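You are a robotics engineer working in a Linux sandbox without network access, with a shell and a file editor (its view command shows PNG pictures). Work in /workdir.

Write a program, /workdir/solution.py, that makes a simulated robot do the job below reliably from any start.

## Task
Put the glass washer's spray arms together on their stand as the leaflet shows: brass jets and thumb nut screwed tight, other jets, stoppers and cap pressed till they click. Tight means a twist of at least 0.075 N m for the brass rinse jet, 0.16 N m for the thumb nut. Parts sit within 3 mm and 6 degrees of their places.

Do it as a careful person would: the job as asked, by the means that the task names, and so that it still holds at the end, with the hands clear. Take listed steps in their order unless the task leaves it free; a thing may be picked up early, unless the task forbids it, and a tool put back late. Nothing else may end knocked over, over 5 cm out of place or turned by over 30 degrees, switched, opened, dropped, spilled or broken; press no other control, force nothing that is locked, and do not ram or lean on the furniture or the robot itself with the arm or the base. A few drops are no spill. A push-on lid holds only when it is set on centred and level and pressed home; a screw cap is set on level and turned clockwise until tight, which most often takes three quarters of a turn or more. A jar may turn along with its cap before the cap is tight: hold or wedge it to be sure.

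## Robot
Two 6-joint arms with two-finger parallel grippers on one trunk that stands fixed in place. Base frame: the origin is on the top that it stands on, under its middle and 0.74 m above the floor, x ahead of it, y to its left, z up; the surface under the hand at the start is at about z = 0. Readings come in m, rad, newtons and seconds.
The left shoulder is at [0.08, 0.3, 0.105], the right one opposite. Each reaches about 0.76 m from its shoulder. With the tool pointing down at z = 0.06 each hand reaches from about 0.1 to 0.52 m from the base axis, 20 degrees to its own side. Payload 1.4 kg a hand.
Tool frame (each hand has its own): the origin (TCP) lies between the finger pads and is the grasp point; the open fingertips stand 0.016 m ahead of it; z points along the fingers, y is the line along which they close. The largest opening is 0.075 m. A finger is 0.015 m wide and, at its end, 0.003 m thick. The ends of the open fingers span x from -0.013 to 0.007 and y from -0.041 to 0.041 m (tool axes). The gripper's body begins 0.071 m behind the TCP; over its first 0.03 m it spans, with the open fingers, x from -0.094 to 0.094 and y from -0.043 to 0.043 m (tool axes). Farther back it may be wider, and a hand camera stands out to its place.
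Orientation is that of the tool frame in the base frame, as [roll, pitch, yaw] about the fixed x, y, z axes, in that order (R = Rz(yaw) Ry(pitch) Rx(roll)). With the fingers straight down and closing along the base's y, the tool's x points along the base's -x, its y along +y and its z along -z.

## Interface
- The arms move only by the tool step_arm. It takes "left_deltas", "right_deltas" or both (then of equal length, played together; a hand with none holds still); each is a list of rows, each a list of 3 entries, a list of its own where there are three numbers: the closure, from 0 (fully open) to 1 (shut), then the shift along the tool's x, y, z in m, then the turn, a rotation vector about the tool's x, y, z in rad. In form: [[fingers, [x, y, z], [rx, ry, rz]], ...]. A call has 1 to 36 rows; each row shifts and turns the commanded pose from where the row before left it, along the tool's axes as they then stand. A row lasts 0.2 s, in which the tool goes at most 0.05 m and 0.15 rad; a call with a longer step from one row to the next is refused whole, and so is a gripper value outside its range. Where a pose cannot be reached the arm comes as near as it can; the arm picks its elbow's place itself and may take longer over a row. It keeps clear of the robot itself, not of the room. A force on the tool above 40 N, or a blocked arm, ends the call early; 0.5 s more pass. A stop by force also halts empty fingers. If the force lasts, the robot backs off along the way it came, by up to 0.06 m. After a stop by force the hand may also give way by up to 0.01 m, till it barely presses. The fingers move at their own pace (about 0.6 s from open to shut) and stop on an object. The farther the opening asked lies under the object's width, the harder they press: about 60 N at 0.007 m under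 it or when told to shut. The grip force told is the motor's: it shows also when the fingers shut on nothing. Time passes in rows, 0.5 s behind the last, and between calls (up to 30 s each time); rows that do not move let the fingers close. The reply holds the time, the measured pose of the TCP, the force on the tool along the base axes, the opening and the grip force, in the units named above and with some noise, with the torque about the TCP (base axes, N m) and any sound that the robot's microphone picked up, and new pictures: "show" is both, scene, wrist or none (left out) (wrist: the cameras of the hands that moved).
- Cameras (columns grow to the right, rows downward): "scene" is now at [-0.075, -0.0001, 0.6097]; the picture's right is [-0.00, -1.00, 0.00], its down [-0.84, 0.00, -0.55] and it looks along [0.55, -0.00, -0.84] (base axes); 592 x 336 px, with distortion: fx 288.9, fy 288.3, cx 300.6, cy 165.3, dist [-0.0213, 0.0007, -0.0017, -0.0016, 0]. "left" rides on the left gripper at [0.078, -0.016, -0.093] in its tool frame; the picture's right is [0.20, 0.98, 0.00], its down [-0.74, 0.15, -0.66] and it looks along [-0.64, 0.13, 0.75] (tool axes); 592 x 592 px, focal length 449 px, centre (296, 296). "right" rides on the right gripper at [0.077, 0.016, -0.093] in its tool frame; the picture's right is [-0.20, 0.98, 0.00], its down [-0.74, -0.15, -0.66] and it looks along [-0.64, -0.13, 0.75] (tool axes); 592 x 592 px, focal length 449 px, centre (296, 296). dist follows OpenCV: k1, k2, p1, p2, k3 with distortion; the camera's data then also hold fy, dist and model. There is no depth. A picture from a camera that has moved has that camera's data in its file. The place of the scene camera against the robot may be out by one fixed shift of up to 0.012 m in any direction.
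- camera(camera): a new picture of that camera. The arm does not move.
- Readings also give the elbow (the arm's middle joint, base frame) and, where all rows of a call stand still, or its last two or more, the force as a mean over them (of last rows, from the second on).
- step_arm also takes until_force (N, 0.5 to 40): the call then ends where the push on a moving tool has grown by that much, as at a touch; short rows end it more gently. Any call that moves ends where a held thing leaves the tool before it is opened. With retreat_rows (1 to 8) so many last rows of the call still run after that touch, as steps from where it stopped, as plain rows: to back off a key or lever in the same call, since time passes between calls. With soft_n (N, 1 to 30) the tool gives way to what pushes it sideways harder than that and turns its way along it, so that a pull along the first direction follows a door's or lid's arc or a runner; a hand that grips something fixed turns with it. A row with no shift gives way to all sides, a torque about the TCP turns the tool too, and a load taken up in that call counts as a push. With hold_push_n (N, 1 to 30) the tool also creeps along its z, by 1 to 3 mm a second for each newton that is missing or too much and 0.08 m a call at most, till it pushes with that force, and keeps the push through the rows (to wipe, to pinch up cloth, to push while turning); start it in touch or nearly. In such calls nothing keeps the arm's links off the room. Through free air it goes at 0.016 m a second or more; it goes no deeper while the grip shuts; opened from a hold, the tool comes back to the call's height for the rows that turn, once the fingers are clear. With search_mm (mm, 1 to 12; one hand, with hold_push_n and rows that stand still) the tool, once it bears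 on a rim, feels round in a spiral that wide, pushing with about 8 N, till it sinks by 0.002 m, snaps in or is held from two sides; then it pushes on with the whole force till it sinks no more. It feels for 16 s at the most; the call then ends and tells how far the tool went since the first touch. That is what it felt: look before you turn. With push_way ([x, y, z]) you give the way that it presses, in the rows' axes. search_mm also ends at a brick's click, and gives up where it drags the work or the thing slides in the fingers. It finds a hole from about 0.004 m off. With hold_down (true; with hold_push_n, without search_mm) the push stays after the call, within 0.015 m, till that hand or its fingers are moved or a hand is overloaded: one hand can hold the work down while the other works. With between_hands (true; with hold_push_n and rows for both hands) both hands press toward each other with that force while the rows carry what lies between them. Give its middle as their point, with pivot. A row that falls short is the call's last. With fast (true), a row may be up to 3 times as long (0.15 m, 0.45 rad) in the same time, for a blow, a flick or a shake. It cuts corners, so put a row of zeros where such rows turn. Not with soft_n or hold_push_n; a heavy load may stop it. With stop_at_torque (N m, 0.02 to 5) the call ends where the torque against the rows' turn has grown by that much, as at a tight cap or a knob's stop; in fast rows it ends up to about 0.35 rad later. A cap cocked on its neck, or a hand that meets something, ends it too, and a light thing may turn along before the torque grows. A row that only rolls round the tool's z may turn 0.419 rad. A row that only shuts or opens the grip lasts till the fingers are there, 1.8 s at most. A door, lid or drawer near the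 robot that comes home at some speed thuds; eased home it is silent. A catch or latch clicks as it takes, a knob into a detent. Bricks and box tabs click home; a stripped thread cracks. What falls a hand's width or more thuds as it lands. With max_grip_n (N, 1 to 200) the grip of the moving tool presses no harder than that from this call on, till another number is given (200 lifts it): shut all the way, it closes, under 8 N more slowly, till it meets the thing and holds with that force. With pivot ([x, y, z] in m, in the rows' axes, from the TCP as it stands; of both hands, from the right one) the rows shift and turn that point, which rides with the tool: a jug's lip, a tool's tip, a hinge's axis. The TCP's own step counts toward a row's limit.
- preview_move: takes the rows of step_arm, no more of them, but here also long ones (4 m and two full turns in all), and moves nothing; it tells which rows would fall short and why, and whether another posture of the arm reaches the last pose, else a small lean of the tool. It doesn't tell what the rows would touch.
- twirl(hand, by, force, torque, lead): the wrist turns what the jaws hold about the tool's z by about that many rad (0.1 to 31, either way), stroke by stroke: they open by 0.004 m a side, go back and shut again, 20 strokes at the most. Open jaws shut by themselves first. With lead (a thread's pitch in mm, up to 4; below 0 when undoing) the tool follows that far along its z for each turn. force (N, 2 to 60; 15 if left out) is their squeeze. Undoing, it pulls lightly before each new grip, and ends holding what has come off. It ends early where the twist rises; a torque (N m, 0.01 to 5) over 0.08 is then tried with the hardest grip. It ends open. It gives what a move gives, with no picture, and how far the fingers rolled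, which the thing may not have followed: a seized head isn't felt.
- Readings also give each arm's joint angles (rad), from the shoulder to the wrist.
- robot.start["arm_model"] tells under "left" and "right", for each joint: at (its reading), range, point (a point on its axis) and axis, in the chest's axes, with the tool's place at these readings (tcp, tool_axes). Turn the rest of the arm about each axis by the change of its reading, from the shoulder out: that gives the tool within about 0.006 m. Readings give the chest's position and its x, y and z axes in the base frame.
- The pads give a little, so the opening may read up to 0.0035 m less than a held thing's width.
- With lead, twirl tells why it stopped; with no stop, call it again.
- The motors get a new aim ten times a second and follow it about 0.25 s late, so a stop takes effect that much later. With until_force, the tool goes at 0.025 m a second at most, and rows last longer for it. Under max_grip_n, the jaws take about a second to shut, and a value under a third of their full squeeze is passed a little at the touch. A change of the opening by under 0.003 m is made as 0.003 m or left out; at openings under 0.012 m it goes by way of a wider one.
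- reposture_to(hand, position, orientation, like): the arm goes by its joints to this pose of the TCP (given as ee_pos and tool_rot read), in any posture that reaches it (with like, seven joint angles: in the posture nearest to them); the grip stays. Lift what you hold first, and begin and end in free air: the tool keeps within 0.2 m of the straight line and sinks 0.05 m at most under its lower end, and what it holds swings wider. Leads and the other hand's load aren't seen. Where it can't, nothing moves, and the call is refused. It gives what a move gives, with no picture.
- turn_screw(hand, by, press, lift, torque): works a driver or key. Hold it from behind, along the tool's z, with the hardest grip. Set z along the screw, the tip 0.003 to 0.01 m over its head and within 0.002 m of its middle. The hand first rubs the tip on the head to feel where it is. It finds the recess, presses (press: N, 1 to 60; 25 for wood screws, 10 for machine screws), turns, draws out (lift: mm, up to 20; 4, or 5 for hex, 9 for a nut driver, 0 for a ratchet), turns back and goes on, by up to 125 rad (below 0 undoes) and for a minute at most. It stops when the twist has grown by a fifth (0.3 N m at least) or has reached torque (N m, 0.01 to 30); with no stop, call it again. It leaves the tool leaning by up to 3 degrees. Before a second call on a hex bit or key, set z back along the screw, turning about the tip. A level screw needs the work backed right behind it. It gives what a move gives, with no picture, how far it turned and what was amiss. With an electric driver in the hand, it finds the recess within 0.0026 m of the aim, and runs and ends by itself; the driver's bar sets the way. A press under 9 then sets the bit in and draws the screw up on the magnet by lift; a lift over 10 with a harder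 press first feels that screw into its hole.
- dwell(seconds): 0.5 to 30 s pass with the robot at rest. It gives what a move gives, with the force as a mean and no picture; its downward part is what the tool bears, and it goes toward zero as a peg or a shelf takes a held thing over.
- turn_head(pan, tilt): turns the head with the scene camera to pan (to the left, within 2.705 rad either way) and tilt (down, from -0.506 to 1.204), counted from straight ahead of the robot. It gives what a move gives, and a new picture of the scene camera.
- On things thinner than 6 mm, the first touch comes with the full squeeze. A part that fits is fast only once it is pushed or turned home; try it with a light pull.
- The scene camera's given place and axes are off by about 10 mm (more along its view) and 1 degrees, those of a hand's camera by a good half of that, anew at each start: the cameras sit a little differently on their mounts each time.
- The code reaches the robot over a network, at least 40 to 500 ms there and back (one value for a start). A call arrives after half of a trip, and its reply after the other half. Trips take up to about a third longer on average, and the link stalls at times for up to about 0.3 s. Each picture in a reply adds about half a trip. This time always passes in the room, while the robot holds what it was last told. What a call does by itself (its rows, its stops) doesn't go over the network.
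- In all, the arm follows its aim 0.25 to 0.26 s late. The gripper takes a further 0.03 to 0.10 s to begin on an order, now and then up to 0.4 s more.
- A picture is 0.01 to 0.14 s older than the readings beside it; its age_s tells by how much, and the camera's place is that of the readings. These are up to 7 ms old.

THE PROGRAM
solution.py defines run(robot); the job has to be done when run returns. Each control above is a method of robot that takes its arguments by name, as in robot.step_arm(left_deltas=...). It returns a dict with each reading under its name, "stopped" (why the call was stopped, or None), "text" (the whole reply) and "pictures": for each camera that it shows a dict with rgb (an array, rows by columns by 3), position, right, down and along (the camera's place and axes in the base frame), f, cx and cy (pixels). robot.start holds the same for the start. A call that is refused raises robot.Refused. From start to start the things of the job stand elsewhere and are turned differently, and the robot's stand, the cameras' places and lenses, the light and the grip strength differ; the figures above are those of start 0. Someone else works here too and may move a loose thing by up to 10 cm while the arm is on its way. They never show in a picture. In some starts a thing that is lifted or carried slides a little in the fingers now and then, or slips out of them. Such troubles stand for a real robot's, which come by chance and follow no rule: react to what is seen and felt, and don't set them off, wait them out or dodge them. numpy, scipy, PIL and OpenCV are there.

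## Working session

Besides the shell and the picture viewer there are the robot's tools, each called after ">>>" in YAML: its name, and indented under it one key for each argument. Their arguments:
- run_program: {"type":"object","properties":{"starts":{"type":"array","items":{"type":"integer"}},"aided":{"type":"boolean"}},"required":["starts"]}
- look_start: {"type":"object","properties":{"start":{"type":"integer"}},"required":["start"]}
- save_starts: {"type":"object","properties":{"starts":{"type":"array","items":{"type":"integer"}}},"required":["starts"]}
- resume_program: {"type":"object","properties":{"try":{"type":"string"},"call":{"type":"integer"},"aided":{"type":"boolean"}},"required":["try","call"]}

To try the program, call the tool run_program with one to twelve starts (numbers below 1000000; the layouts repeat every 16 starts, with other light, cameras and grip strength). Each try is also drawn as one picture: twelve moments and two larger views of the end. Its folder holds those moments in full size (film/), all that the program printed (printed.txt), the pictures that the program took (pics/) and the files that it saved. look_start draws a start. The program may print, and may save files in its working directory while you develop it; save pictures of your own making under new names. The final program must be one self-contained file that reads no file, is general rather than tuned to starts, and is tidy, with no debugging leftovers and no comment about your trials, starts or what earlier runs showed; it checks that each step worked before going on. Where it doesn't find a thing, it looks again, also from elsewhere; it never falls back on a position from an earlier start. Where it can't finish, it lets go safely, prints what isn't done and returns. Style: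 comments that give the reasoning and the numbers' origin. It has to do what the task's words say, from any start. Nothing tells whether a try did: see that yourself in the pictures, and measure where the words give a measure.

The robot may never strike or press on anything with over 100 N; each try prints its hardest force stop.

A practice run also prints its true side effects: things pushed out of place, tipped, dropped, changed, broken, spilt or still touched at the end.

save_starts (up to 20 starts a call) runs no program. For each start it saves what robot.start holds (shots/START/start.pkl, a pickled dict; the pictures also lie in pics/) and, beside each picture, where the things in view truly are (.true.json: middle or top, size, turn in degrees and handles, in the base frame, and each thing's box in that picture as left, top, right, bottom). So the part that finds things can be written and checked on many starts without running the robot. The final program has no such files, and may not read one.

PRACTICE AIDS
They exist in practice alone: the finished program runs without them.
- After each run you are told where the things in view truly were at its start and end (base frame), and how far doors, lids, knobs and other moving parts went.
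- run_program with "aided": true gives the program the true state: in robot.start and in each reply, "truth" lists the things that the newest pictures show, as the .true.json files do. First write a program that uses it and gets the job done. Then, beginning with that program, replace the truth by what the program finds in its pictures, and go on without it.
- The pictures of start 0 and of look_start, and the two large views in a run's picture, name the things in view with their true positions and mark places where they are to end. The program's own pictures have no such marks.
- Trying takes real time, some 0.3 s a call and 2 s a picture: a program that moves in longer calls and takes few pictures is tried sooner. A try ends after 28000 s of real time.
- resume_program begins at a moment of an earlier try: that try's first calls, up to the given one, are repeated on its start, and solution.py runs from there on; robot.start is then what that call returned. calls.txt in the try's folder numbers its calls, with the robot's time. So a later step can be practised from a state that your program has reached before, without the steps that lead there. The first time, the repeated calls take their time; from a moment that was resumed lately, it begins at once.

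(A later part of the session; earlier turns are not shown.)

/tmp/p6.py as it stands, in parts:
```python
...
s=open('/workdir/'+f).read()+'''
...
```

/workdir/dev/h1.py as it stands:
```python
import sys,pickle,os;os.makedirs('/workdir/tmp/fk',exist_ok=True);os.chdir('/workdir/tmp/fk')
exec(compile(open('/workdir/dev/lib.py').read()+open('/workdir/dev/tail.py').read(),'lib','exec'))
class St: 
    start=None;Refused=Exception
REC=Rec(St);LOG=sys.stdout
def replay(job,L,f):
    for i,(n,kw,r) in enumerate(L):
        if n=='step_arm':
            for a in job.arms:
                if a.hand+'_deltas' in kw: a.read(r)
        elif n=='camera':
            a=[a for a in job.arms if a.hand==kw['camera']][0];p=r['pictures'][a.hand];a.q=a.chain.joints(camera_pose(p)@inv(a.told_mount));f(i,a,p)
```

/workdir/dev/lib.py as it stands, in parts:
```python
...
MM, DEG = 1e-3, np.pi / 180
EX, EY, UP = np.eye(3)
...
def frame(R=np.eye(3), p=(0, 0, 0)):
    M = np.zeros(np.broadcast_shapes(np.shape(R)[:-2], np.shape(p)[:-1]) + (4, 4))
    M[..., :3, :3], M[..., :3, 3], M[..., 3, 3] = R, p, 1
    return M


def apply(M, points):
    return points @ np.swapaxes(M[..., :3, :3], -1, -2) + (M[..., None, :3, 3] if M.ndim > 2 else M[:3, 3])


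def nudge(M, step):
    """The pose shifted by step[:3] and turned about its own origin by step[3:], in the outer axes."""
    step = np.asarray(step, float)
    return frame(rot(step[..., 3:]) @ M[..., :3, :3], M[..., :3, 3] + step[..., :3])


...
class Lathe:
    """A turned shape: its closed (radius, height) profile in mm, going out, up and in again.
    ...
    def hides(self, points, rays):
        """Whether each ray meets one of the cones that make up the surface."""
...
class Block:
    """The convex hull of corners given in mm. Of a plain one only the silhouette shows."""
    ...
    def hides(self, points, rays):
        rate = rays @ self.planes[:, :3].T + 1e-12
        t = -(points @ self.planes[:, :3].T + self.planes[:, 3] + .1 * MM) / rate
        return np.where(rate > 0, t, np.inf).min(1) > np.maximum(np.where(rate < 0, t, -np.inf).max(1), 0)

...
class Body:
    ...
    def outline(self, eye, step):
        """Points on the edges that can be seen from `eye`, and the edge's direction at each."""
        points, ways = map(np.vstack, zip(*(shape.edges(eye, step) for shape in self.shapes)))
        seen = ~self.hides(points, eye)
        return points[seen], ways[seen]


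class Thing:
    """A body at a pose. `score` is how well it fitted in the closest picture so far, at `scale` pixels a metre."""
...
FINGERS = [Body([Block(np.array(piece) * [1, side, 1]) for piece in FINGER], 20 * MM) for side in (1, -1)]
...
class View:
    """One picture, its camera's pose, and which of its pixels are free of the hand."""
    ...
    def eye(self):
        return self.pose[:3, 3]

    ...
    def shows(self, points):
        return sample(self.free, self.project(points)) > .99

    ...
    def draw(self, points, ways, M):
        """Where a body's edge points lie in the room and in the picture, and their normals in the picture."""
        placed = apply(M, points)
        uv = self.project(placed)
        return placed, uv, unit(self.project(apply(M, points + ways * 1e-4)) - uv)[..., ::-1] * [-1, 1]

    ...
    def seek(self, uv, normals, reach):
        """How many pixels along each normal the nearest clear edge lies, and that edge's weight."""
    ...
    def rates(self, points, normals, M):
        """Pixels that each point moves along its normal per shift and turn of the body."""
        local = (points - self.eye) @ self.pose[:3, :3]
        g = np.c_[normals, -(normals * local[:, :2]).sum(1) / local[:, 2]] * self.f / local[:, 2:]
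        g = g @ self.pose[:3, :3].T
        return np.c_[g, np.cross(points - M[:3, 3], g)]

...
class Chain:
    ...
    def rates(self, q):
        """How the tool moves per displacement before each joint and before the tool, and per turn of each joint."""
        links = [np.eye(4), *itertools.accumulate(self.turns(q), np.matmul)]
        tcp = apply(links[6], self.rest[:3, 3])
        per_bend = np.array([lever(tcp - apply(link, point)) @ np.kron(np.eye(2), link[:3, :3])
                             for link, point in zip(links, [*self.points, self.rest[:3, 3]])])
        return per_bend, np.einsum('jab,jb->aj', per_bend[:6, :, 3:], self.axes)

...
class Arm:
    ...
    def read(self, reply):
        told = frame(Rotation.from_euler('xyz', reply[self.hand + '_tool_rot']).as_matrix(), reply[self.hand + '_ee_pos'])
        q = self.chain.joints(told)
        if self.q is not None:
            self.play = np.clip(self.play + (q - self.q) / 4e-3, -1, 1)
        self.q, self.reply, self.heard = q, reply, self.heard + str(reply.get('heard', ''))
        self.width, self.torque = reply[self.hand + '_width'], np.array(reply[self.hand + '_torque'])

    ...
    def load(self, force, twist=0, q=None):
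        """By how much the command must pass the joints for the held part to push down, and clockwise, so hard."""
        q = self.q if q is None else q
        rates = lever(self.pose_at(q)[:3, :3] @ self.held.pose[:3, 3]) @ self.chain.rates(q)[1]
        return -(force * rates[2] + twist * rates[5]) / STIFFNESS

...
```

View /workdir/tmp/a.png

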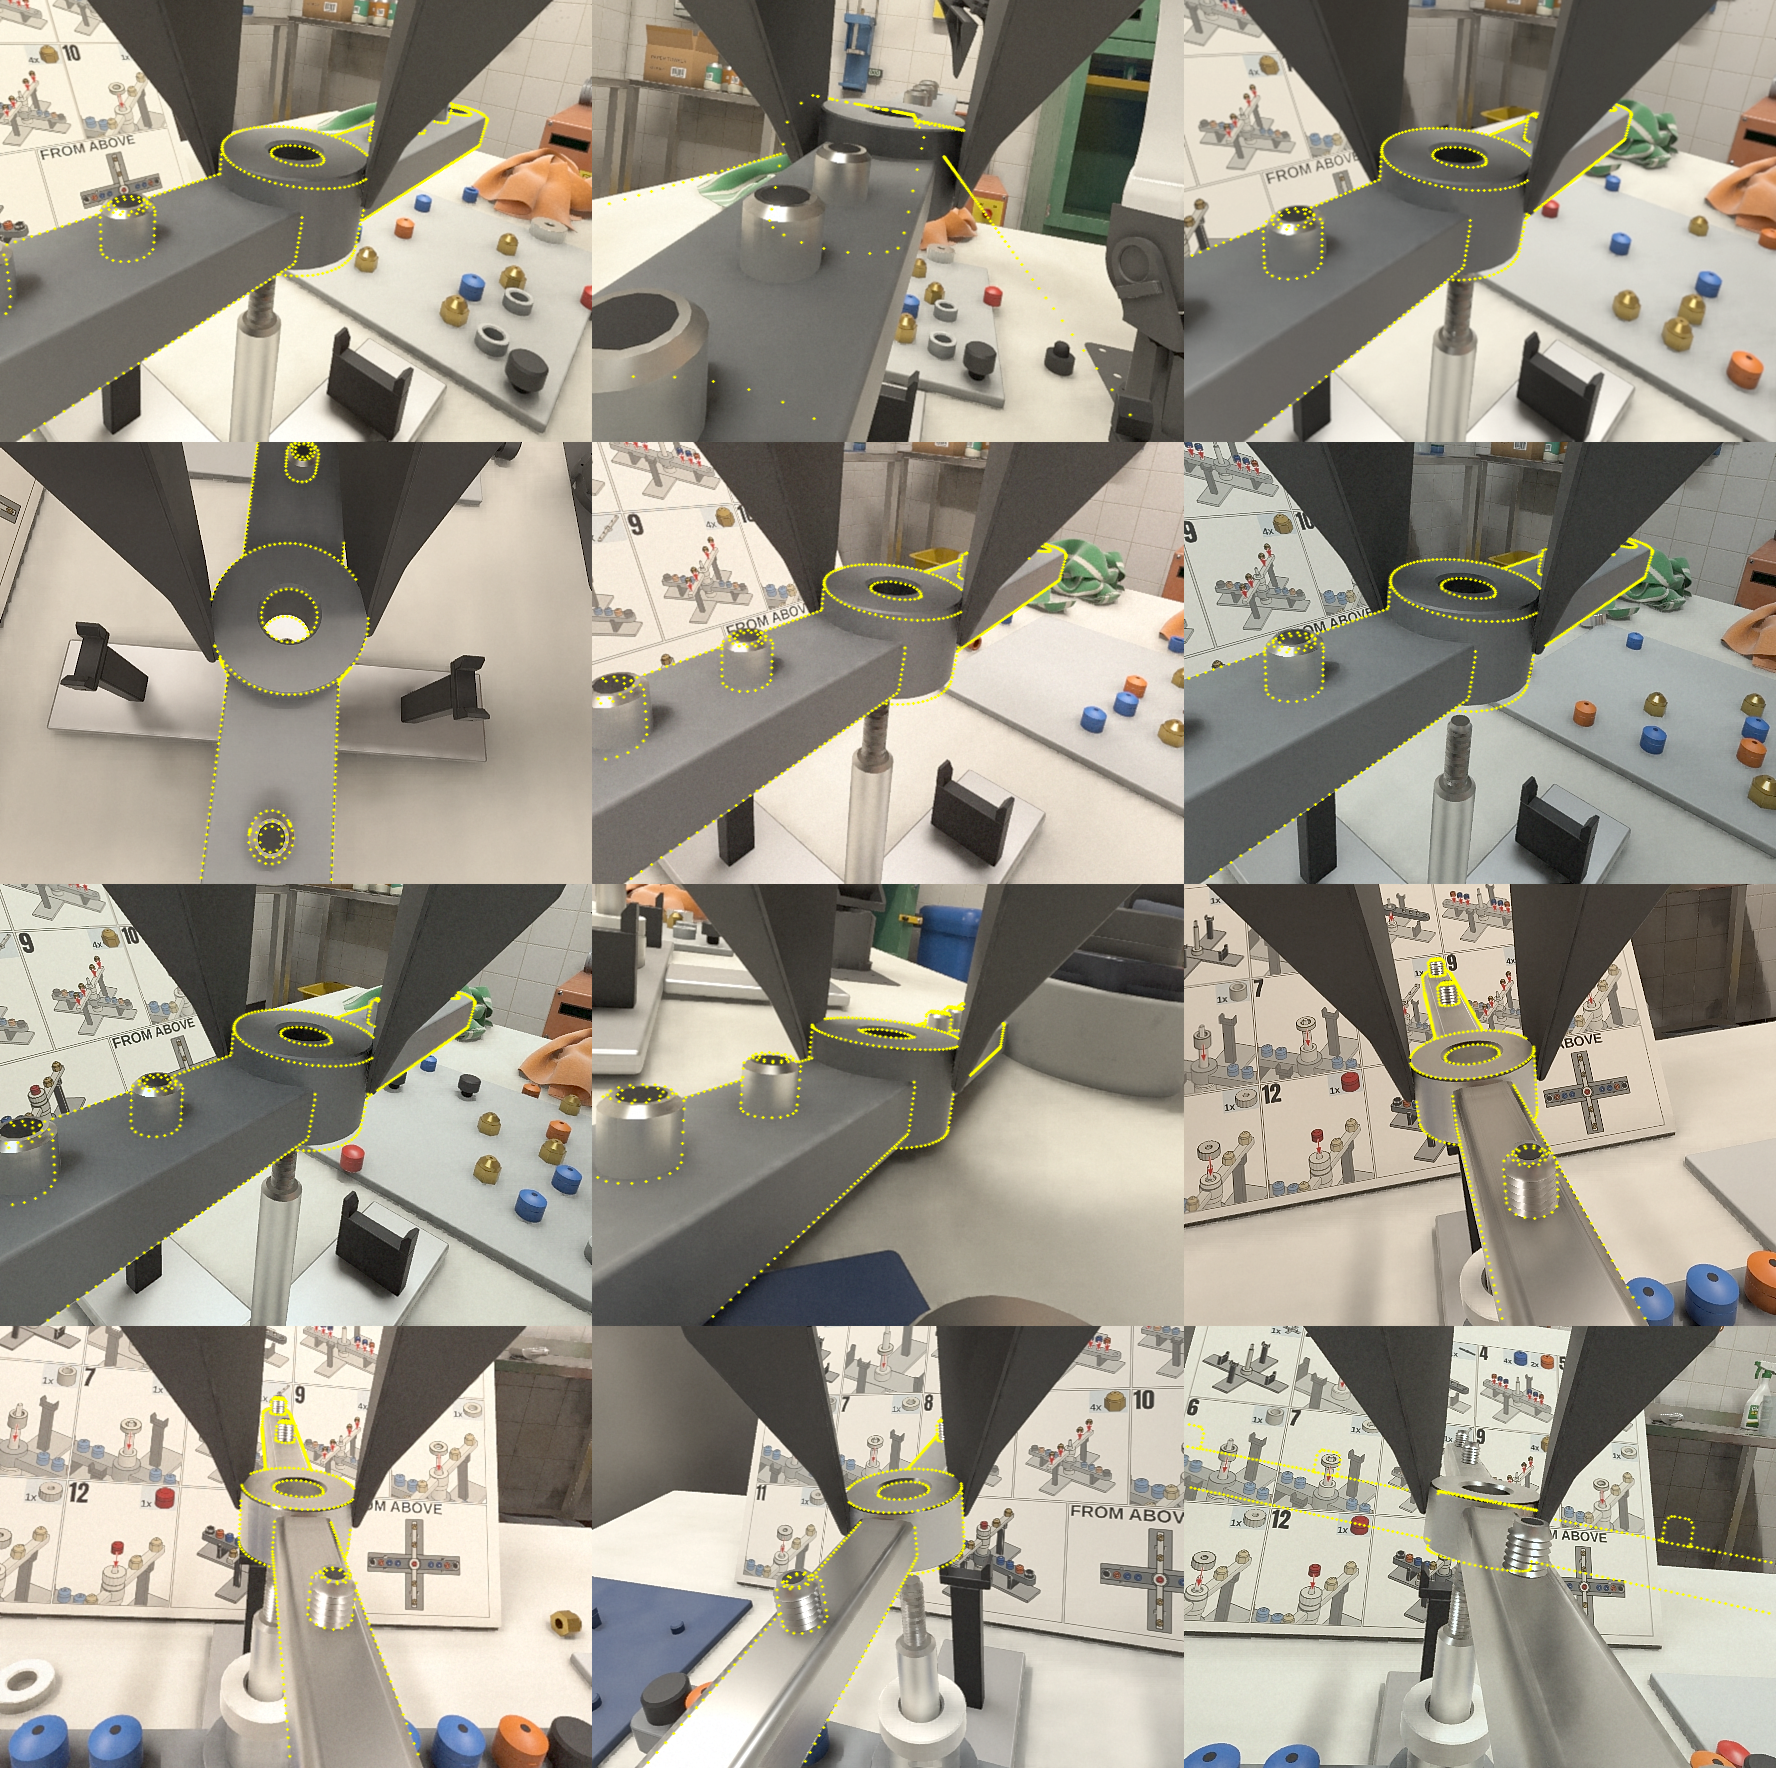

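```bash
cd /workdir && cat > dev/k30.py <<'EOF'
exec(open('/workdir/dev/h1.py').read())
from scipy.optimize import least_squares
D=pickle.load(open('/workdir/tmp/held.pkl','rb'));key=sys.argv[1]
def mk(d):
    v=View(d['pic']);v.pose=d['mount'];F=[Thing(b,frame(p=s*d['width']/2*EY)) for b,s in zip(FINGERS,(1,-1))];return v,F
class B(Body):
    def __init__(s,shapes):
        s.shapes, s.corners = shapes, np.vstack([shape.corners for shape in shapes]);s.middles = np.array([shape.corners.mean(0) for shape in shapes])
        s.radii = np.array([norm(shape.corners - m, axis=1).max() for shape, m in zip(shapes, s.middles)]);s.middle=np.zeros(3)
def make(p):
    plan=[(p['hr']*.7,p['w'])]+[(p['L']-p['ro']*(1-np.sin(a)),p['w']-p['ro']*(1-np.cos(a))) for a in np.arange(4)*30*DEG]
    b=p['bev'];levels=(b,p['lo']),(0,p['lo']+b),(0,p['top']-b),(b,p['top']);r,z,c=p['nr'],p['nz'],p['nc'];hc=p['hc']
    shapes=[Lathe([(8.3,0),(p['hr']-hc,0),(p['hr'],hc),(p['hr'],p['hh']-hc),(p['hr']-hc,p['hh']),(p['bo'],p['hh']),(7.45,p['hh']-.85),(7.45,.85)],smooth=(0,1,2,3,5)if 0 else (0,1,2,3,4,6)[:0]+(0,1,2,4,6))]
    for end in 1,-1:
        shapes.append(Block([(end*(x-i),s*(y-i),l) for x,y in plan for s in (1,-1) for i,l in levels],plain=True))
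        shapes+=[Lathe([(0,p['top']),(r,p['top']),(r,z-c),(r-c,z),(p['nb'],z),(0,z)],(end*x,0,0),(1,2,3)) for x in NX]
    return B(shapes)
if key=='W': NX=(52,78,104);P=dict(hr=21,hh=24,hc=.6,bo=8.3,w=15,L=144.5,ro=13.7,bev=1,lo=1.5,top=16.3,nr=4.9,nz=25.5,nc=1.4,nb=2.9);use=[0,2,3,4,5,6,7];dz=1.4
else: NX=(58,112);P=dict(hr=16.9,hh=18.6,hc=.5,bo=8.3,w=7.6,L=127,ro=3,bev=2.2,lo=3,top=16.8,nr=3.95,nz=24.8,nc=1.2,nb=2);use=[0,1,2];dz=0
V=[(*mk(D[key][i]),D[key][i]['pose']@frame(p=dz*MM*UP)) for i in use];names=[n for n in P if n not in('ro',)];P0=dict(P)
def even(v,body,M,F,px):
    pts,ways=body.outline(apply(inv(M),v.eye),.35*MM);pl=apply(M,pts);ok=v.shows(pl)
    for o in F: ok[ok]=~o.hides(pl[ok],v.eye)
    pl,uv,n=v.draw(pts[ok],ways[ok],M)
    if px: k=np.unique((uv/px).round(),axis=0,return_index=True)[1];return pl[k],uv[k],n[k]
    return pl,uv,n
poses=[x[2] for x in V]
for it,reach in enumerate((7,6,4,4,3,3,2)):
    body=make(P);bodies=[make({**P,n:P[n]+.15}) for n in names];A=[];b=[]
    for k,((v,F,_),M) in enumerate(zip(V,poses)):
        pl,uv,n=even(v,body,M,F,4);miss,w=v.seek(uv,n,reach);w=np.sqrt(w/(1+(miss/(reach/2))**2)**2)
        J=np.zeros((len(uv),len(names)+6*len(V)));J[:,len(names)+6*k:][:,:6]=v.rates(pl,n,M)
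        for j,bd in enumerate(bodies):
            _,u2,n2=even(v,bd,M,F,0);dd,i=cKDTree(u2).query(uv,4);i=i[np.arange(len(uv)),np.abs((n2[i]*n[:,None]).sum(2)).argmax(1)];J[:,j]=np.clip(((u2[i]-uv)*n).sum(1),-2,2)/.15
        A.append(J*w[:,None]);b.append(miss*w);r=np.zeros((2,J.shape[1]));r[0,len(names)+6*k+1]=3000;r[1,len(names)+6*k+3:][:3]=300*np.cross(M[:3,2],EY);A.append(r);b.append([-3000*M[1,3],-300*M[1,2]])
    r=np.eye(len(names),J.shape[1])*1.5;A.append(r);b.append(1.5*np.array([P0[n]-P[n] for n in names]))
    x=np.linalg.lstsq(np.vstack(A),np.concatenate(b),rcond=None)[0]
    for j,n in enumerate(names): P[n]=float(max(P[n]+x[j],.2 if n!='lo' else -9))
    poses=[nudge(M,x[len(names)+6*k:][:6]) for k,M in enumerate(poses)]
    if it%2==0: print({n:round(P[n],2) for n in names},flush=True)
body=make(P);ims=[]
for (v,F,_),M in zip(V,poses):
    pl,uv,n=even(v,body,M,F,5);miss,w=v.seek(uv,n,2);print((M[:3,3]*1000).round(1),M[:3,2].round(3),'%.2f'%(w*np.exp(-.5*miss**2)).mean())
    im=cv2.resize(v.rgb[:,:,::-1],None,fx=1.5,fy=1.5,interpolation=cv2.INTER_CUBIC);im=(255*(im/255.)**.7).astype(np.uint8)
    for p in uv: cv2.circle(im,tuple((((p+.5)*1.5-.5)*8).astype(int)),7,(0,255,255),-1,cv2.LINE_AA,3)
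    ims.append(im[::-1,::-1][250:,:])
ims+=[ims[0]*0]*4;cv2.imwrite('/workdir/tmp/a%s.png'%key,np.vstack([np.hstack(ims[0:2]),np.hstack(ims[2:4])]))
EOF
(python3 dev/k30.py W > tmp/oW.txt 2>&1 &) ; python3 dev/k30.py R; sleep 45; cat tmp/oW.txt
```

```text
{'hr': 16.91, 'hh': 18.12, 'hc': 0.24, 'bo': 8.44, 'w': 7.87, 'L': 127.39, 'bev': 2.7, 'lo': 2.09, 'top': 16.34, 'nr': 3.82, 'nz': 24.86, 'nc': 1.46, 'nb': 2.01}
{'hr': 16.82, 'hh': 17.85, 'hc': 0.2, 'bo': 8.43, 'w': 7.85, 'L': 127.05, 'bev': 2.96, 'lo': 1.69, 'top': 16.4, 'nr': 3.79, 'nz': 24.97, 'nc': 1.71, 'nb': 2.03}
{'hr': 16.83, 'hh': 17.87, 'hc': 0.21, 'bo': 8.42, 'w': 7.85, 'L': 127.1, 'bev': 2.97, 'lo': 1.66, 'top': 16.44, 'nr': 3.79, 'nz': 25.0, 'nc': 1.71, 'nb': 1.99}
{'hr': 16.86, 'hh': 17.98, 'hc': 0.33, 'bo': 8.41, 'w': 7.83, 'L': 127.06, 'bev': 2.95, 'lo': 1.72, 'top': 16.57, 'nr': 3.77, 'nz': 25.11, 'nc': 1.66, 'nb': 1.97}
[ 9.5  0.2 22.2] [-0.5  -0.   -0.87] 0.71
[10.2 -0.1 23.4] [-0.5   0.01 -0.86] 0.57
[10.  -0.1 20.5] [-0.5   0.   -0.87] 0.63
{'hr': 20.98, 'hh': 24.5, 'hc': 0.2, 'bo': 7.94, 'w': 14.94, 'L': 144.05, 'bev': 0.28, 'lo': 1.59, 'top': 16.52, 'nr': 4.88, 'nz': 25.88, 'nc': 1.34, 'nb': 3.02}
{'hr': 20.98, 'hh': 25.08, 'hc': 0.2, 'bo': 7.52, 'w': 14.99, 'L': 145.23, 'bev': 0.34, 'lo': 1.62, 'top': 17.03, 'nr': 4.92, 'nz': 26.41, 'nc': 1.27, 'nb': 3.02}
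{'hr': 20.99, 'hh': 25.32, 'hc': 0.2, 'bo': 7.56, 'w': 15.03, 'L': 145.4, 'bev': 0.72, 'lo': 1.38, 'top': 17.39, 'nr': 4.95, 'nz': 26.66, 'nc': 1.34, 'nb': 3.0}
{'hr': 20.99, 'hh': 25.45, 'hc': 0.23, 'bo': 7.65, 'w': 15.07, 'L': 145.37, 'bev': 1.17, 'lo': 1.05, 'top': 17.71, 'nr': 4.98, 'nz': 26.74, 'nc': 1.39, 'nb': 2.97}
[ 9.6 -0.  30.1] [-0.49  0.01 -0.87] 0.67
[10.   0.1 28. ] [-0.5   0.   -0.87] 0.63
[-5.7 -0.  29.3] [ 0.34  0.   -0.94] 0.64
[ 9.7  0.1 27. ] [-0.5   0.   -0.87] 0.65
[ 9.1  0.  24.7] [-0.49  0.   -0.87] 0.68
[ 9.6 -0.  26.4] [-0.5   0.01 -0.86] 0.67
[11.9 -0.  28.2] [-0.63 -0.   -0.78] 0.62
```

View /workdir/tmp/aW.png

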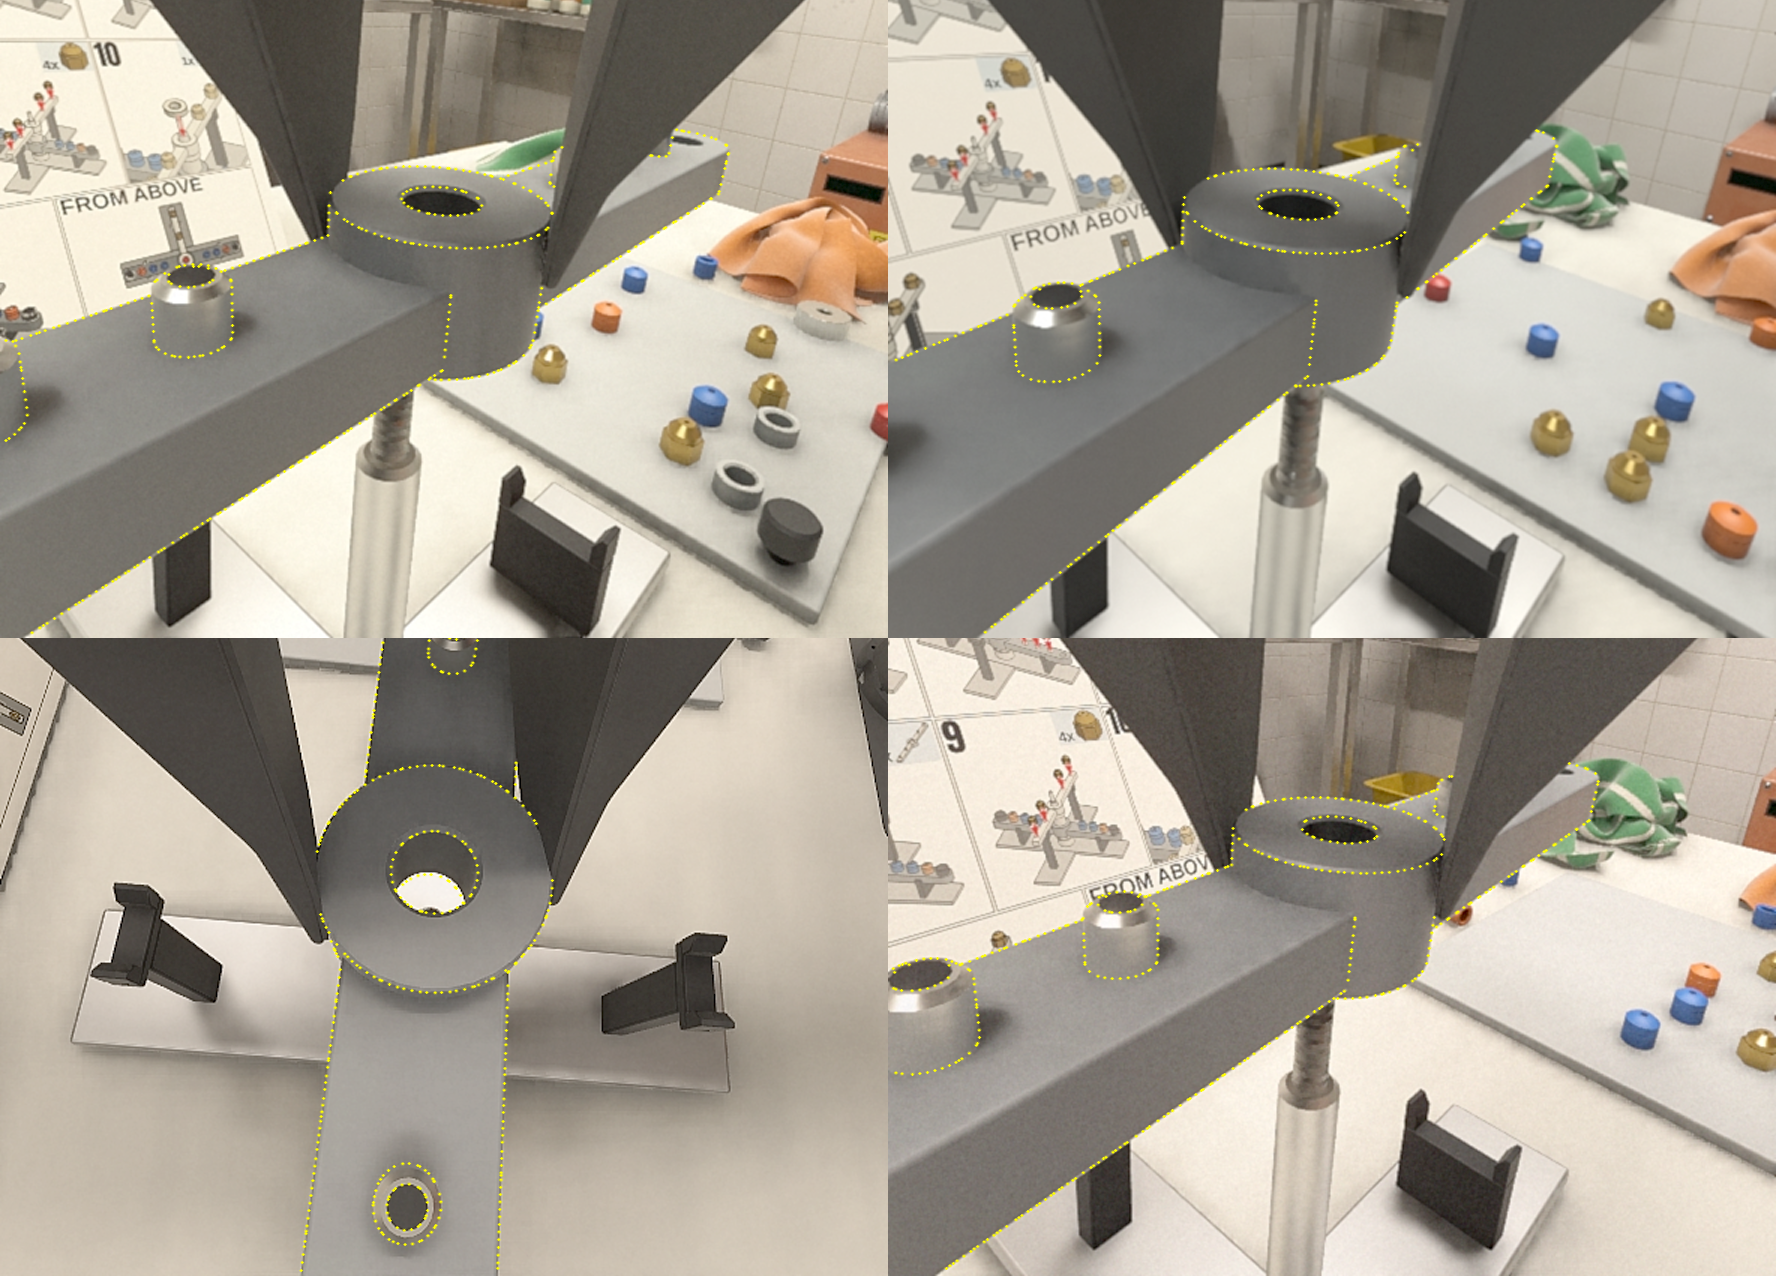

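```bash
cd /workdir && wc -l src/* && cat src/20_things.py
```

```text
   253 src/10_geometry.py
   128 src/20_things.py
   223 src/30_vision.py
    67 src/40_chain.py
   272 src/50_arm.py
   411 src/60_world.py
   170 src/70_hands.py
   198 src/75_plan.py
   400 src/80_job.py
  2122 total
# ---------------------------------------------------------------- the things, in mm as measured in close pictures

class Part(Body):
    """A kind of part. Its origin is the middle of its underside and z is its axis.

    width is what the fingers span and grips are the heights on the axis where the pads may take it. hue is
    the logarithm of red and of blue over green, and shade the range of the logarithm of its brightness over
    the table's. A shiny part is grey, or takes on the blue of its board. weight is in newtons, from the arm's sag.
    A two-way part is the same upside down.
    """

    def __init__(self, name, shapes, width, grips, hue=(0, 0), shade=(-3, 1), shiny=False, weight=0, two_way=False):
        super().__init__(shapes)
        self.two_way = two_way
        self.name, self.width, self.grips = name, width * MM, np.array(grips) * MM
        self.hue, self.hue_range = (np.array([-.15, .2]), .5) if shiny else (np.array(hue), .28)
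        self.shade, self.weight = shade, weight
        self.height = self.corners[:, 2].max()
        self.hull = box(*zip(self.corners.min(0) / MM, self.corners.max(0) / MM))


def collar(radius, height):
    """A piece that goes on the spindle, with its chamfered bore."""
    return Lathe([(8.3, 0), (radius, 0), (radius, height), (8.3, height), (7.45, height - .85), (7.45, .85)],
                 smooth=(0, 3))


def spray_arm(hub, length, width, rounding, bevel, top, nipple, nipples):
    """The shapes of an arm along x; length and width are halves, nipple is (radius, top)."""
    plan = [(15, width)] + [(length - rounding * (1 - np.sin(a)), width - rounding * (1 - np.cos(a)))
                            for a in np.arange(4) * 30 * DEG]
    levels = (bevel, 3), (0, 3 + bevel), (0, top - bevel), (bevel, top)
    r, z = nipple
    shapes = [collar(*hub)]
    for end in 1, -1:
        shapes.append(Block([(end * (x - inset), side * (y - inset), level)
                             for x, y in plan for side in (1, -1) for inset, level in levels], plain=True))
        shapes += [Lathe([(0, top), (r, top), (r, z - 1.4), (r - 1.4, z), (r / 2, z), (0, z)], (end * x, 0, 0), (1, 2))
                   for x in nipples]
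    return shapes


def fork(across, outer, inner, seat, top, at):
    """The two tapered ears of one of the stand's forks, `at` from the spindle; they part along x or along y."""
    ear = (inner, seat), (outer, seat), (outer, top), (outer - 1, top), (inner, top - 5)
    return [Block([((side * u, at + d) if across == 'x' else (at + d, side * u)) + (z,)
                   for u, z in ear for d in (-4.6, 4.6)], plain=True) for side in (1, -1)]


def stand_shapes():
    """The low forks lie on x and the tall ones on y."""
    shapes = [box((-145, 145), (-28, 28), (0, 8)),
              Lathe([(0, 8), (15.5, 8), (15.5, 26.4), (7, 26.4), (7, 122.2), (5.5, 123.7), (3.9, 123.7), (3.9, 147),
                     (2.9, 148), (0, 148)])]
    for end in 1, -1:
        low, tall = end * 92.2 + np.array([-4.6, 4.6]), end * 85.3 + np.array([-4.6, 4.6])
        shapes += [box((-27, 27), (end * 28, end * 135), (0, 8)), box(low, (-20.2, 20.2), (8, 38.3), True),
                   box((-7.5, 7.5), tall, (8, 91.9), True), box((-13.2, 13.2), tall, (91.9, 96.8), True)]
        shapes += fork('y', 20.2, 16, 38.3, 49.6, end * 92.2) + fork('x', 13.2, 9, 96.8, 107.6, end * 85.3)
    return shapes


def arm_board_shapes():
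    """Four pegs, and two cradles for each arm."""
    shapes = [tube(4.9, 8, 13.4, at=(x, -95.3, 0)) for x in (101, 25, -40, -105)]
    for x, (y, half) in itertools.product((-88.5, 88.5), ((80.5, 19.2), (-10, 12.4))):
        shapes.append(box((x - 3.4, x + 3.4), (y - half, y + half), (8, 19.7), True))
        shapes += [box((x - 3.4, x + 3.4), (y + side * half, y + side * (half - 2.6)), (19.7, 25), True)
                   for side in (1, -1)]
    return shapes


def rounded(half_x, half_y, radius, z):
    turn = np.arange(4) * 30 * DEG
    quarter = np.c_[half_x - radius * (1 - np.cos(turn)), half_y - radius * (1 - np.sin(turn)), np.full(4, z)]
    half = np.vstack([quarter, quarter[::-1] * [-1, 1, 1]])
    return np.vstack([half, half * [-1, -1, 1], half[:1]])


JET_SHAPES = [Lathe([(0, 9), (5.2, 9), (5.2, 0), (9, 0), (9, 13.6), (1.9, 16.8), (0, 16.8)])]
BLUE_JET = Part('blue jet', JET_SHAPES, 18, (7.5, 9.5), (-.4, .52))
ORANGE_JET = Part('orange jet', JET_SHAPES, 18, (7.5, 9.5), (.6, -.57))
CAP = Part('red cap', [Lathe([(0, 9), (4.5, 9), (4.5, 0), (9, 0), (9, 12.5), (6.25, 14.8), (0, 16)], smooth=(5,))],
           18, (7.5, 9.5), (1, -.08))
STOPPER = Part('stopper', [Lathe([(0, 0), (4.5, 0), (5.9, 1.4), (5.9, 9), (11, 9), (11, 20), (9.5, 21.5), (0, 21.5)],
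                                 smooth=(2,))], 22, (13.5, 16.5, 18), shade=(-4, -.7))
BRASS_JET = Part('brass jet', [Block([9.8 * heading(a) + z * UP for a in np.arange(6) * 60 * DEG for z in (0, 10.9)]),
                               Lathe([(0, 10.9), (7.7, 10.9), (7.7, 14), (4, 18), (1, 18), (1, 14), (0, 14)],
                                     smooth=(2,)),
                               Lathe([(0, 0), (4.5, 0), (4.5, .1), (0, .1)])], 17, (7.5, 9), (.2, -.55))
RING = Part('ring', [collar(16, 8.8)], 32, (7, 8.5, 10), shade=(-.7, 1), two_way=True)
SLEEVE = Part('sleeve', [collar(13.55, 22)], 27, (8, 11, 14), shiny=True, weight=.5, two_way=True)
NUT = Part('thumb nut', [Lathe([(5.2, 0), (16.4, 0), (16.4, 14), (5.2, 14), (4.2, 13), (4.2, 1)], smooth=(0, 3))],
           33, (7.5, 9.5), shiny=True, weight=.5, two_way=True)
NUT.ribs = .5 * MM
# The turns of each thread, the twist asked for (N m), and a squeeze (N) at which the pads slip at about twice that.
THREADS = {BRASS_JET: (3, .075, 25), NUT: (6, .16, 35)}
WASH_NIPPLES, RINSE_NIPPLES, END_HOLE = (52.3, 78.5, 104.7), (58.5, 114.1), 130.6
WASH_ARM = Part('wash arm', spray_arm((21, 25.4), 145.3, 15, 13.7, 1, 17.6, (4.9, 26.9), WASH_NIPPLES)
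                + [Wire(6.7 * heading(np.arange(19) * 20 * DEG) + [x, 0, 17.6]) for x in (END_HOLE, -END_HOLE)],
                42, (12, 17, 21), weight=1.4)
RINSE_ARM = Part('rinse arm', spray_arm((16.9, 18.6), 128.4, 7.6, 3, 2.2, 16.8, (3.95, 24.8), RINSE_NIPPLES),
                 34, (9, 12, 15), weight=1.2)
STAND, SPINDLE_SHOULDER, SPINDLE_TOP = Body(stand_shapes()), 123.7, 148
BOARD_HALF, FOOT_HALVES, BOARD_TOP = np.array([.15, .13]), np.array([[.145, .028], [.027, .135]]), 8 * MM
BOARD = box((-150, 150), (-130, 130), (0, 8), True)
ARM_FIXTURES = Body(arm_board_shapes())
JET_FIXTURES = Body([tube(10.4, 8, 18.5, 6.7, (-104.8, y, 0)) for y in (30.2, 90.4)])
ARM_BOARD, JET_BOARD = (Body([BOARD] + fixtures.shapes, 20 * MM) for fixtures in (ARM_FIXTURES, JET_FIXTURES))
TUB = Body([Block(np.vstack([rounded(145, 110, 15, 85), rounded(130, 97, 15, 0)]))], 10 * MM)
LEAFLET = Body([Block([(x + d, y, z) for x, z in ((0, 1), (136, 270)) for y in (-211, 211) for d in (0, 1)]),
                Wire([(4, -200, 10), (4, 200, 10)])], 12 * MM)

# A finger in the tool's axes, with y counted from its pad. It is flat towards +x and flares out towards -x.
FINGER = [[(x, y, z) for xs, thick, z in levels for x in xs for y in (0, thick)] for levels in (
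    (((-4, 7), 2.8, 16), ((-30, 7), 7.6, -11)), (((-30, 7), 7.6, -11), ((-62, 7), 22, -45)),
    (((-90, 7), 24, -45), ((-90, 7), 24, -67)))]
FINGERS = [Body([Block(np.array(piece) * [1, side, 1]) for piece in FINGER], 20 * MM) for side in (1, -1)]
FINGER_BACK = [(7, 0, 16), (-3.96, 0, 16), (-16.57, .11, 2.42), (-51.83, 2.49, -36)]
FINGER_SIDE = [(7, 0, 16), (7, 2.8, 16), (7, 7.58, -11.16), (7, 23.28, -49)]
RAIL = Body([box((-89, 7), (-44, 44), (-86, -58))], 20 * MM)
MOTOR = Block([31 * heading(a) + [-44, 0, z] for a in np.arange(8) * 45 * DEG for z in (-86, -205)])
WRIST = Block([45 * heading(a) + [-44, 0, z] for a in np.arange(8) * 45 * DEG for z in (-135, -275)])
# Where the robot won't take its own hands, as preview_move tells: about the head's post and each arm's foot and plate.
ROBOT = Body([tube(60, 0, 400)] + [shape for y in (300, -300) for shape in (
    tube(64, 0, 151, at=(60, y, 0)), box((30, 107), (y - 112, y + 112), (0, 52)))], 10 * MM)
```

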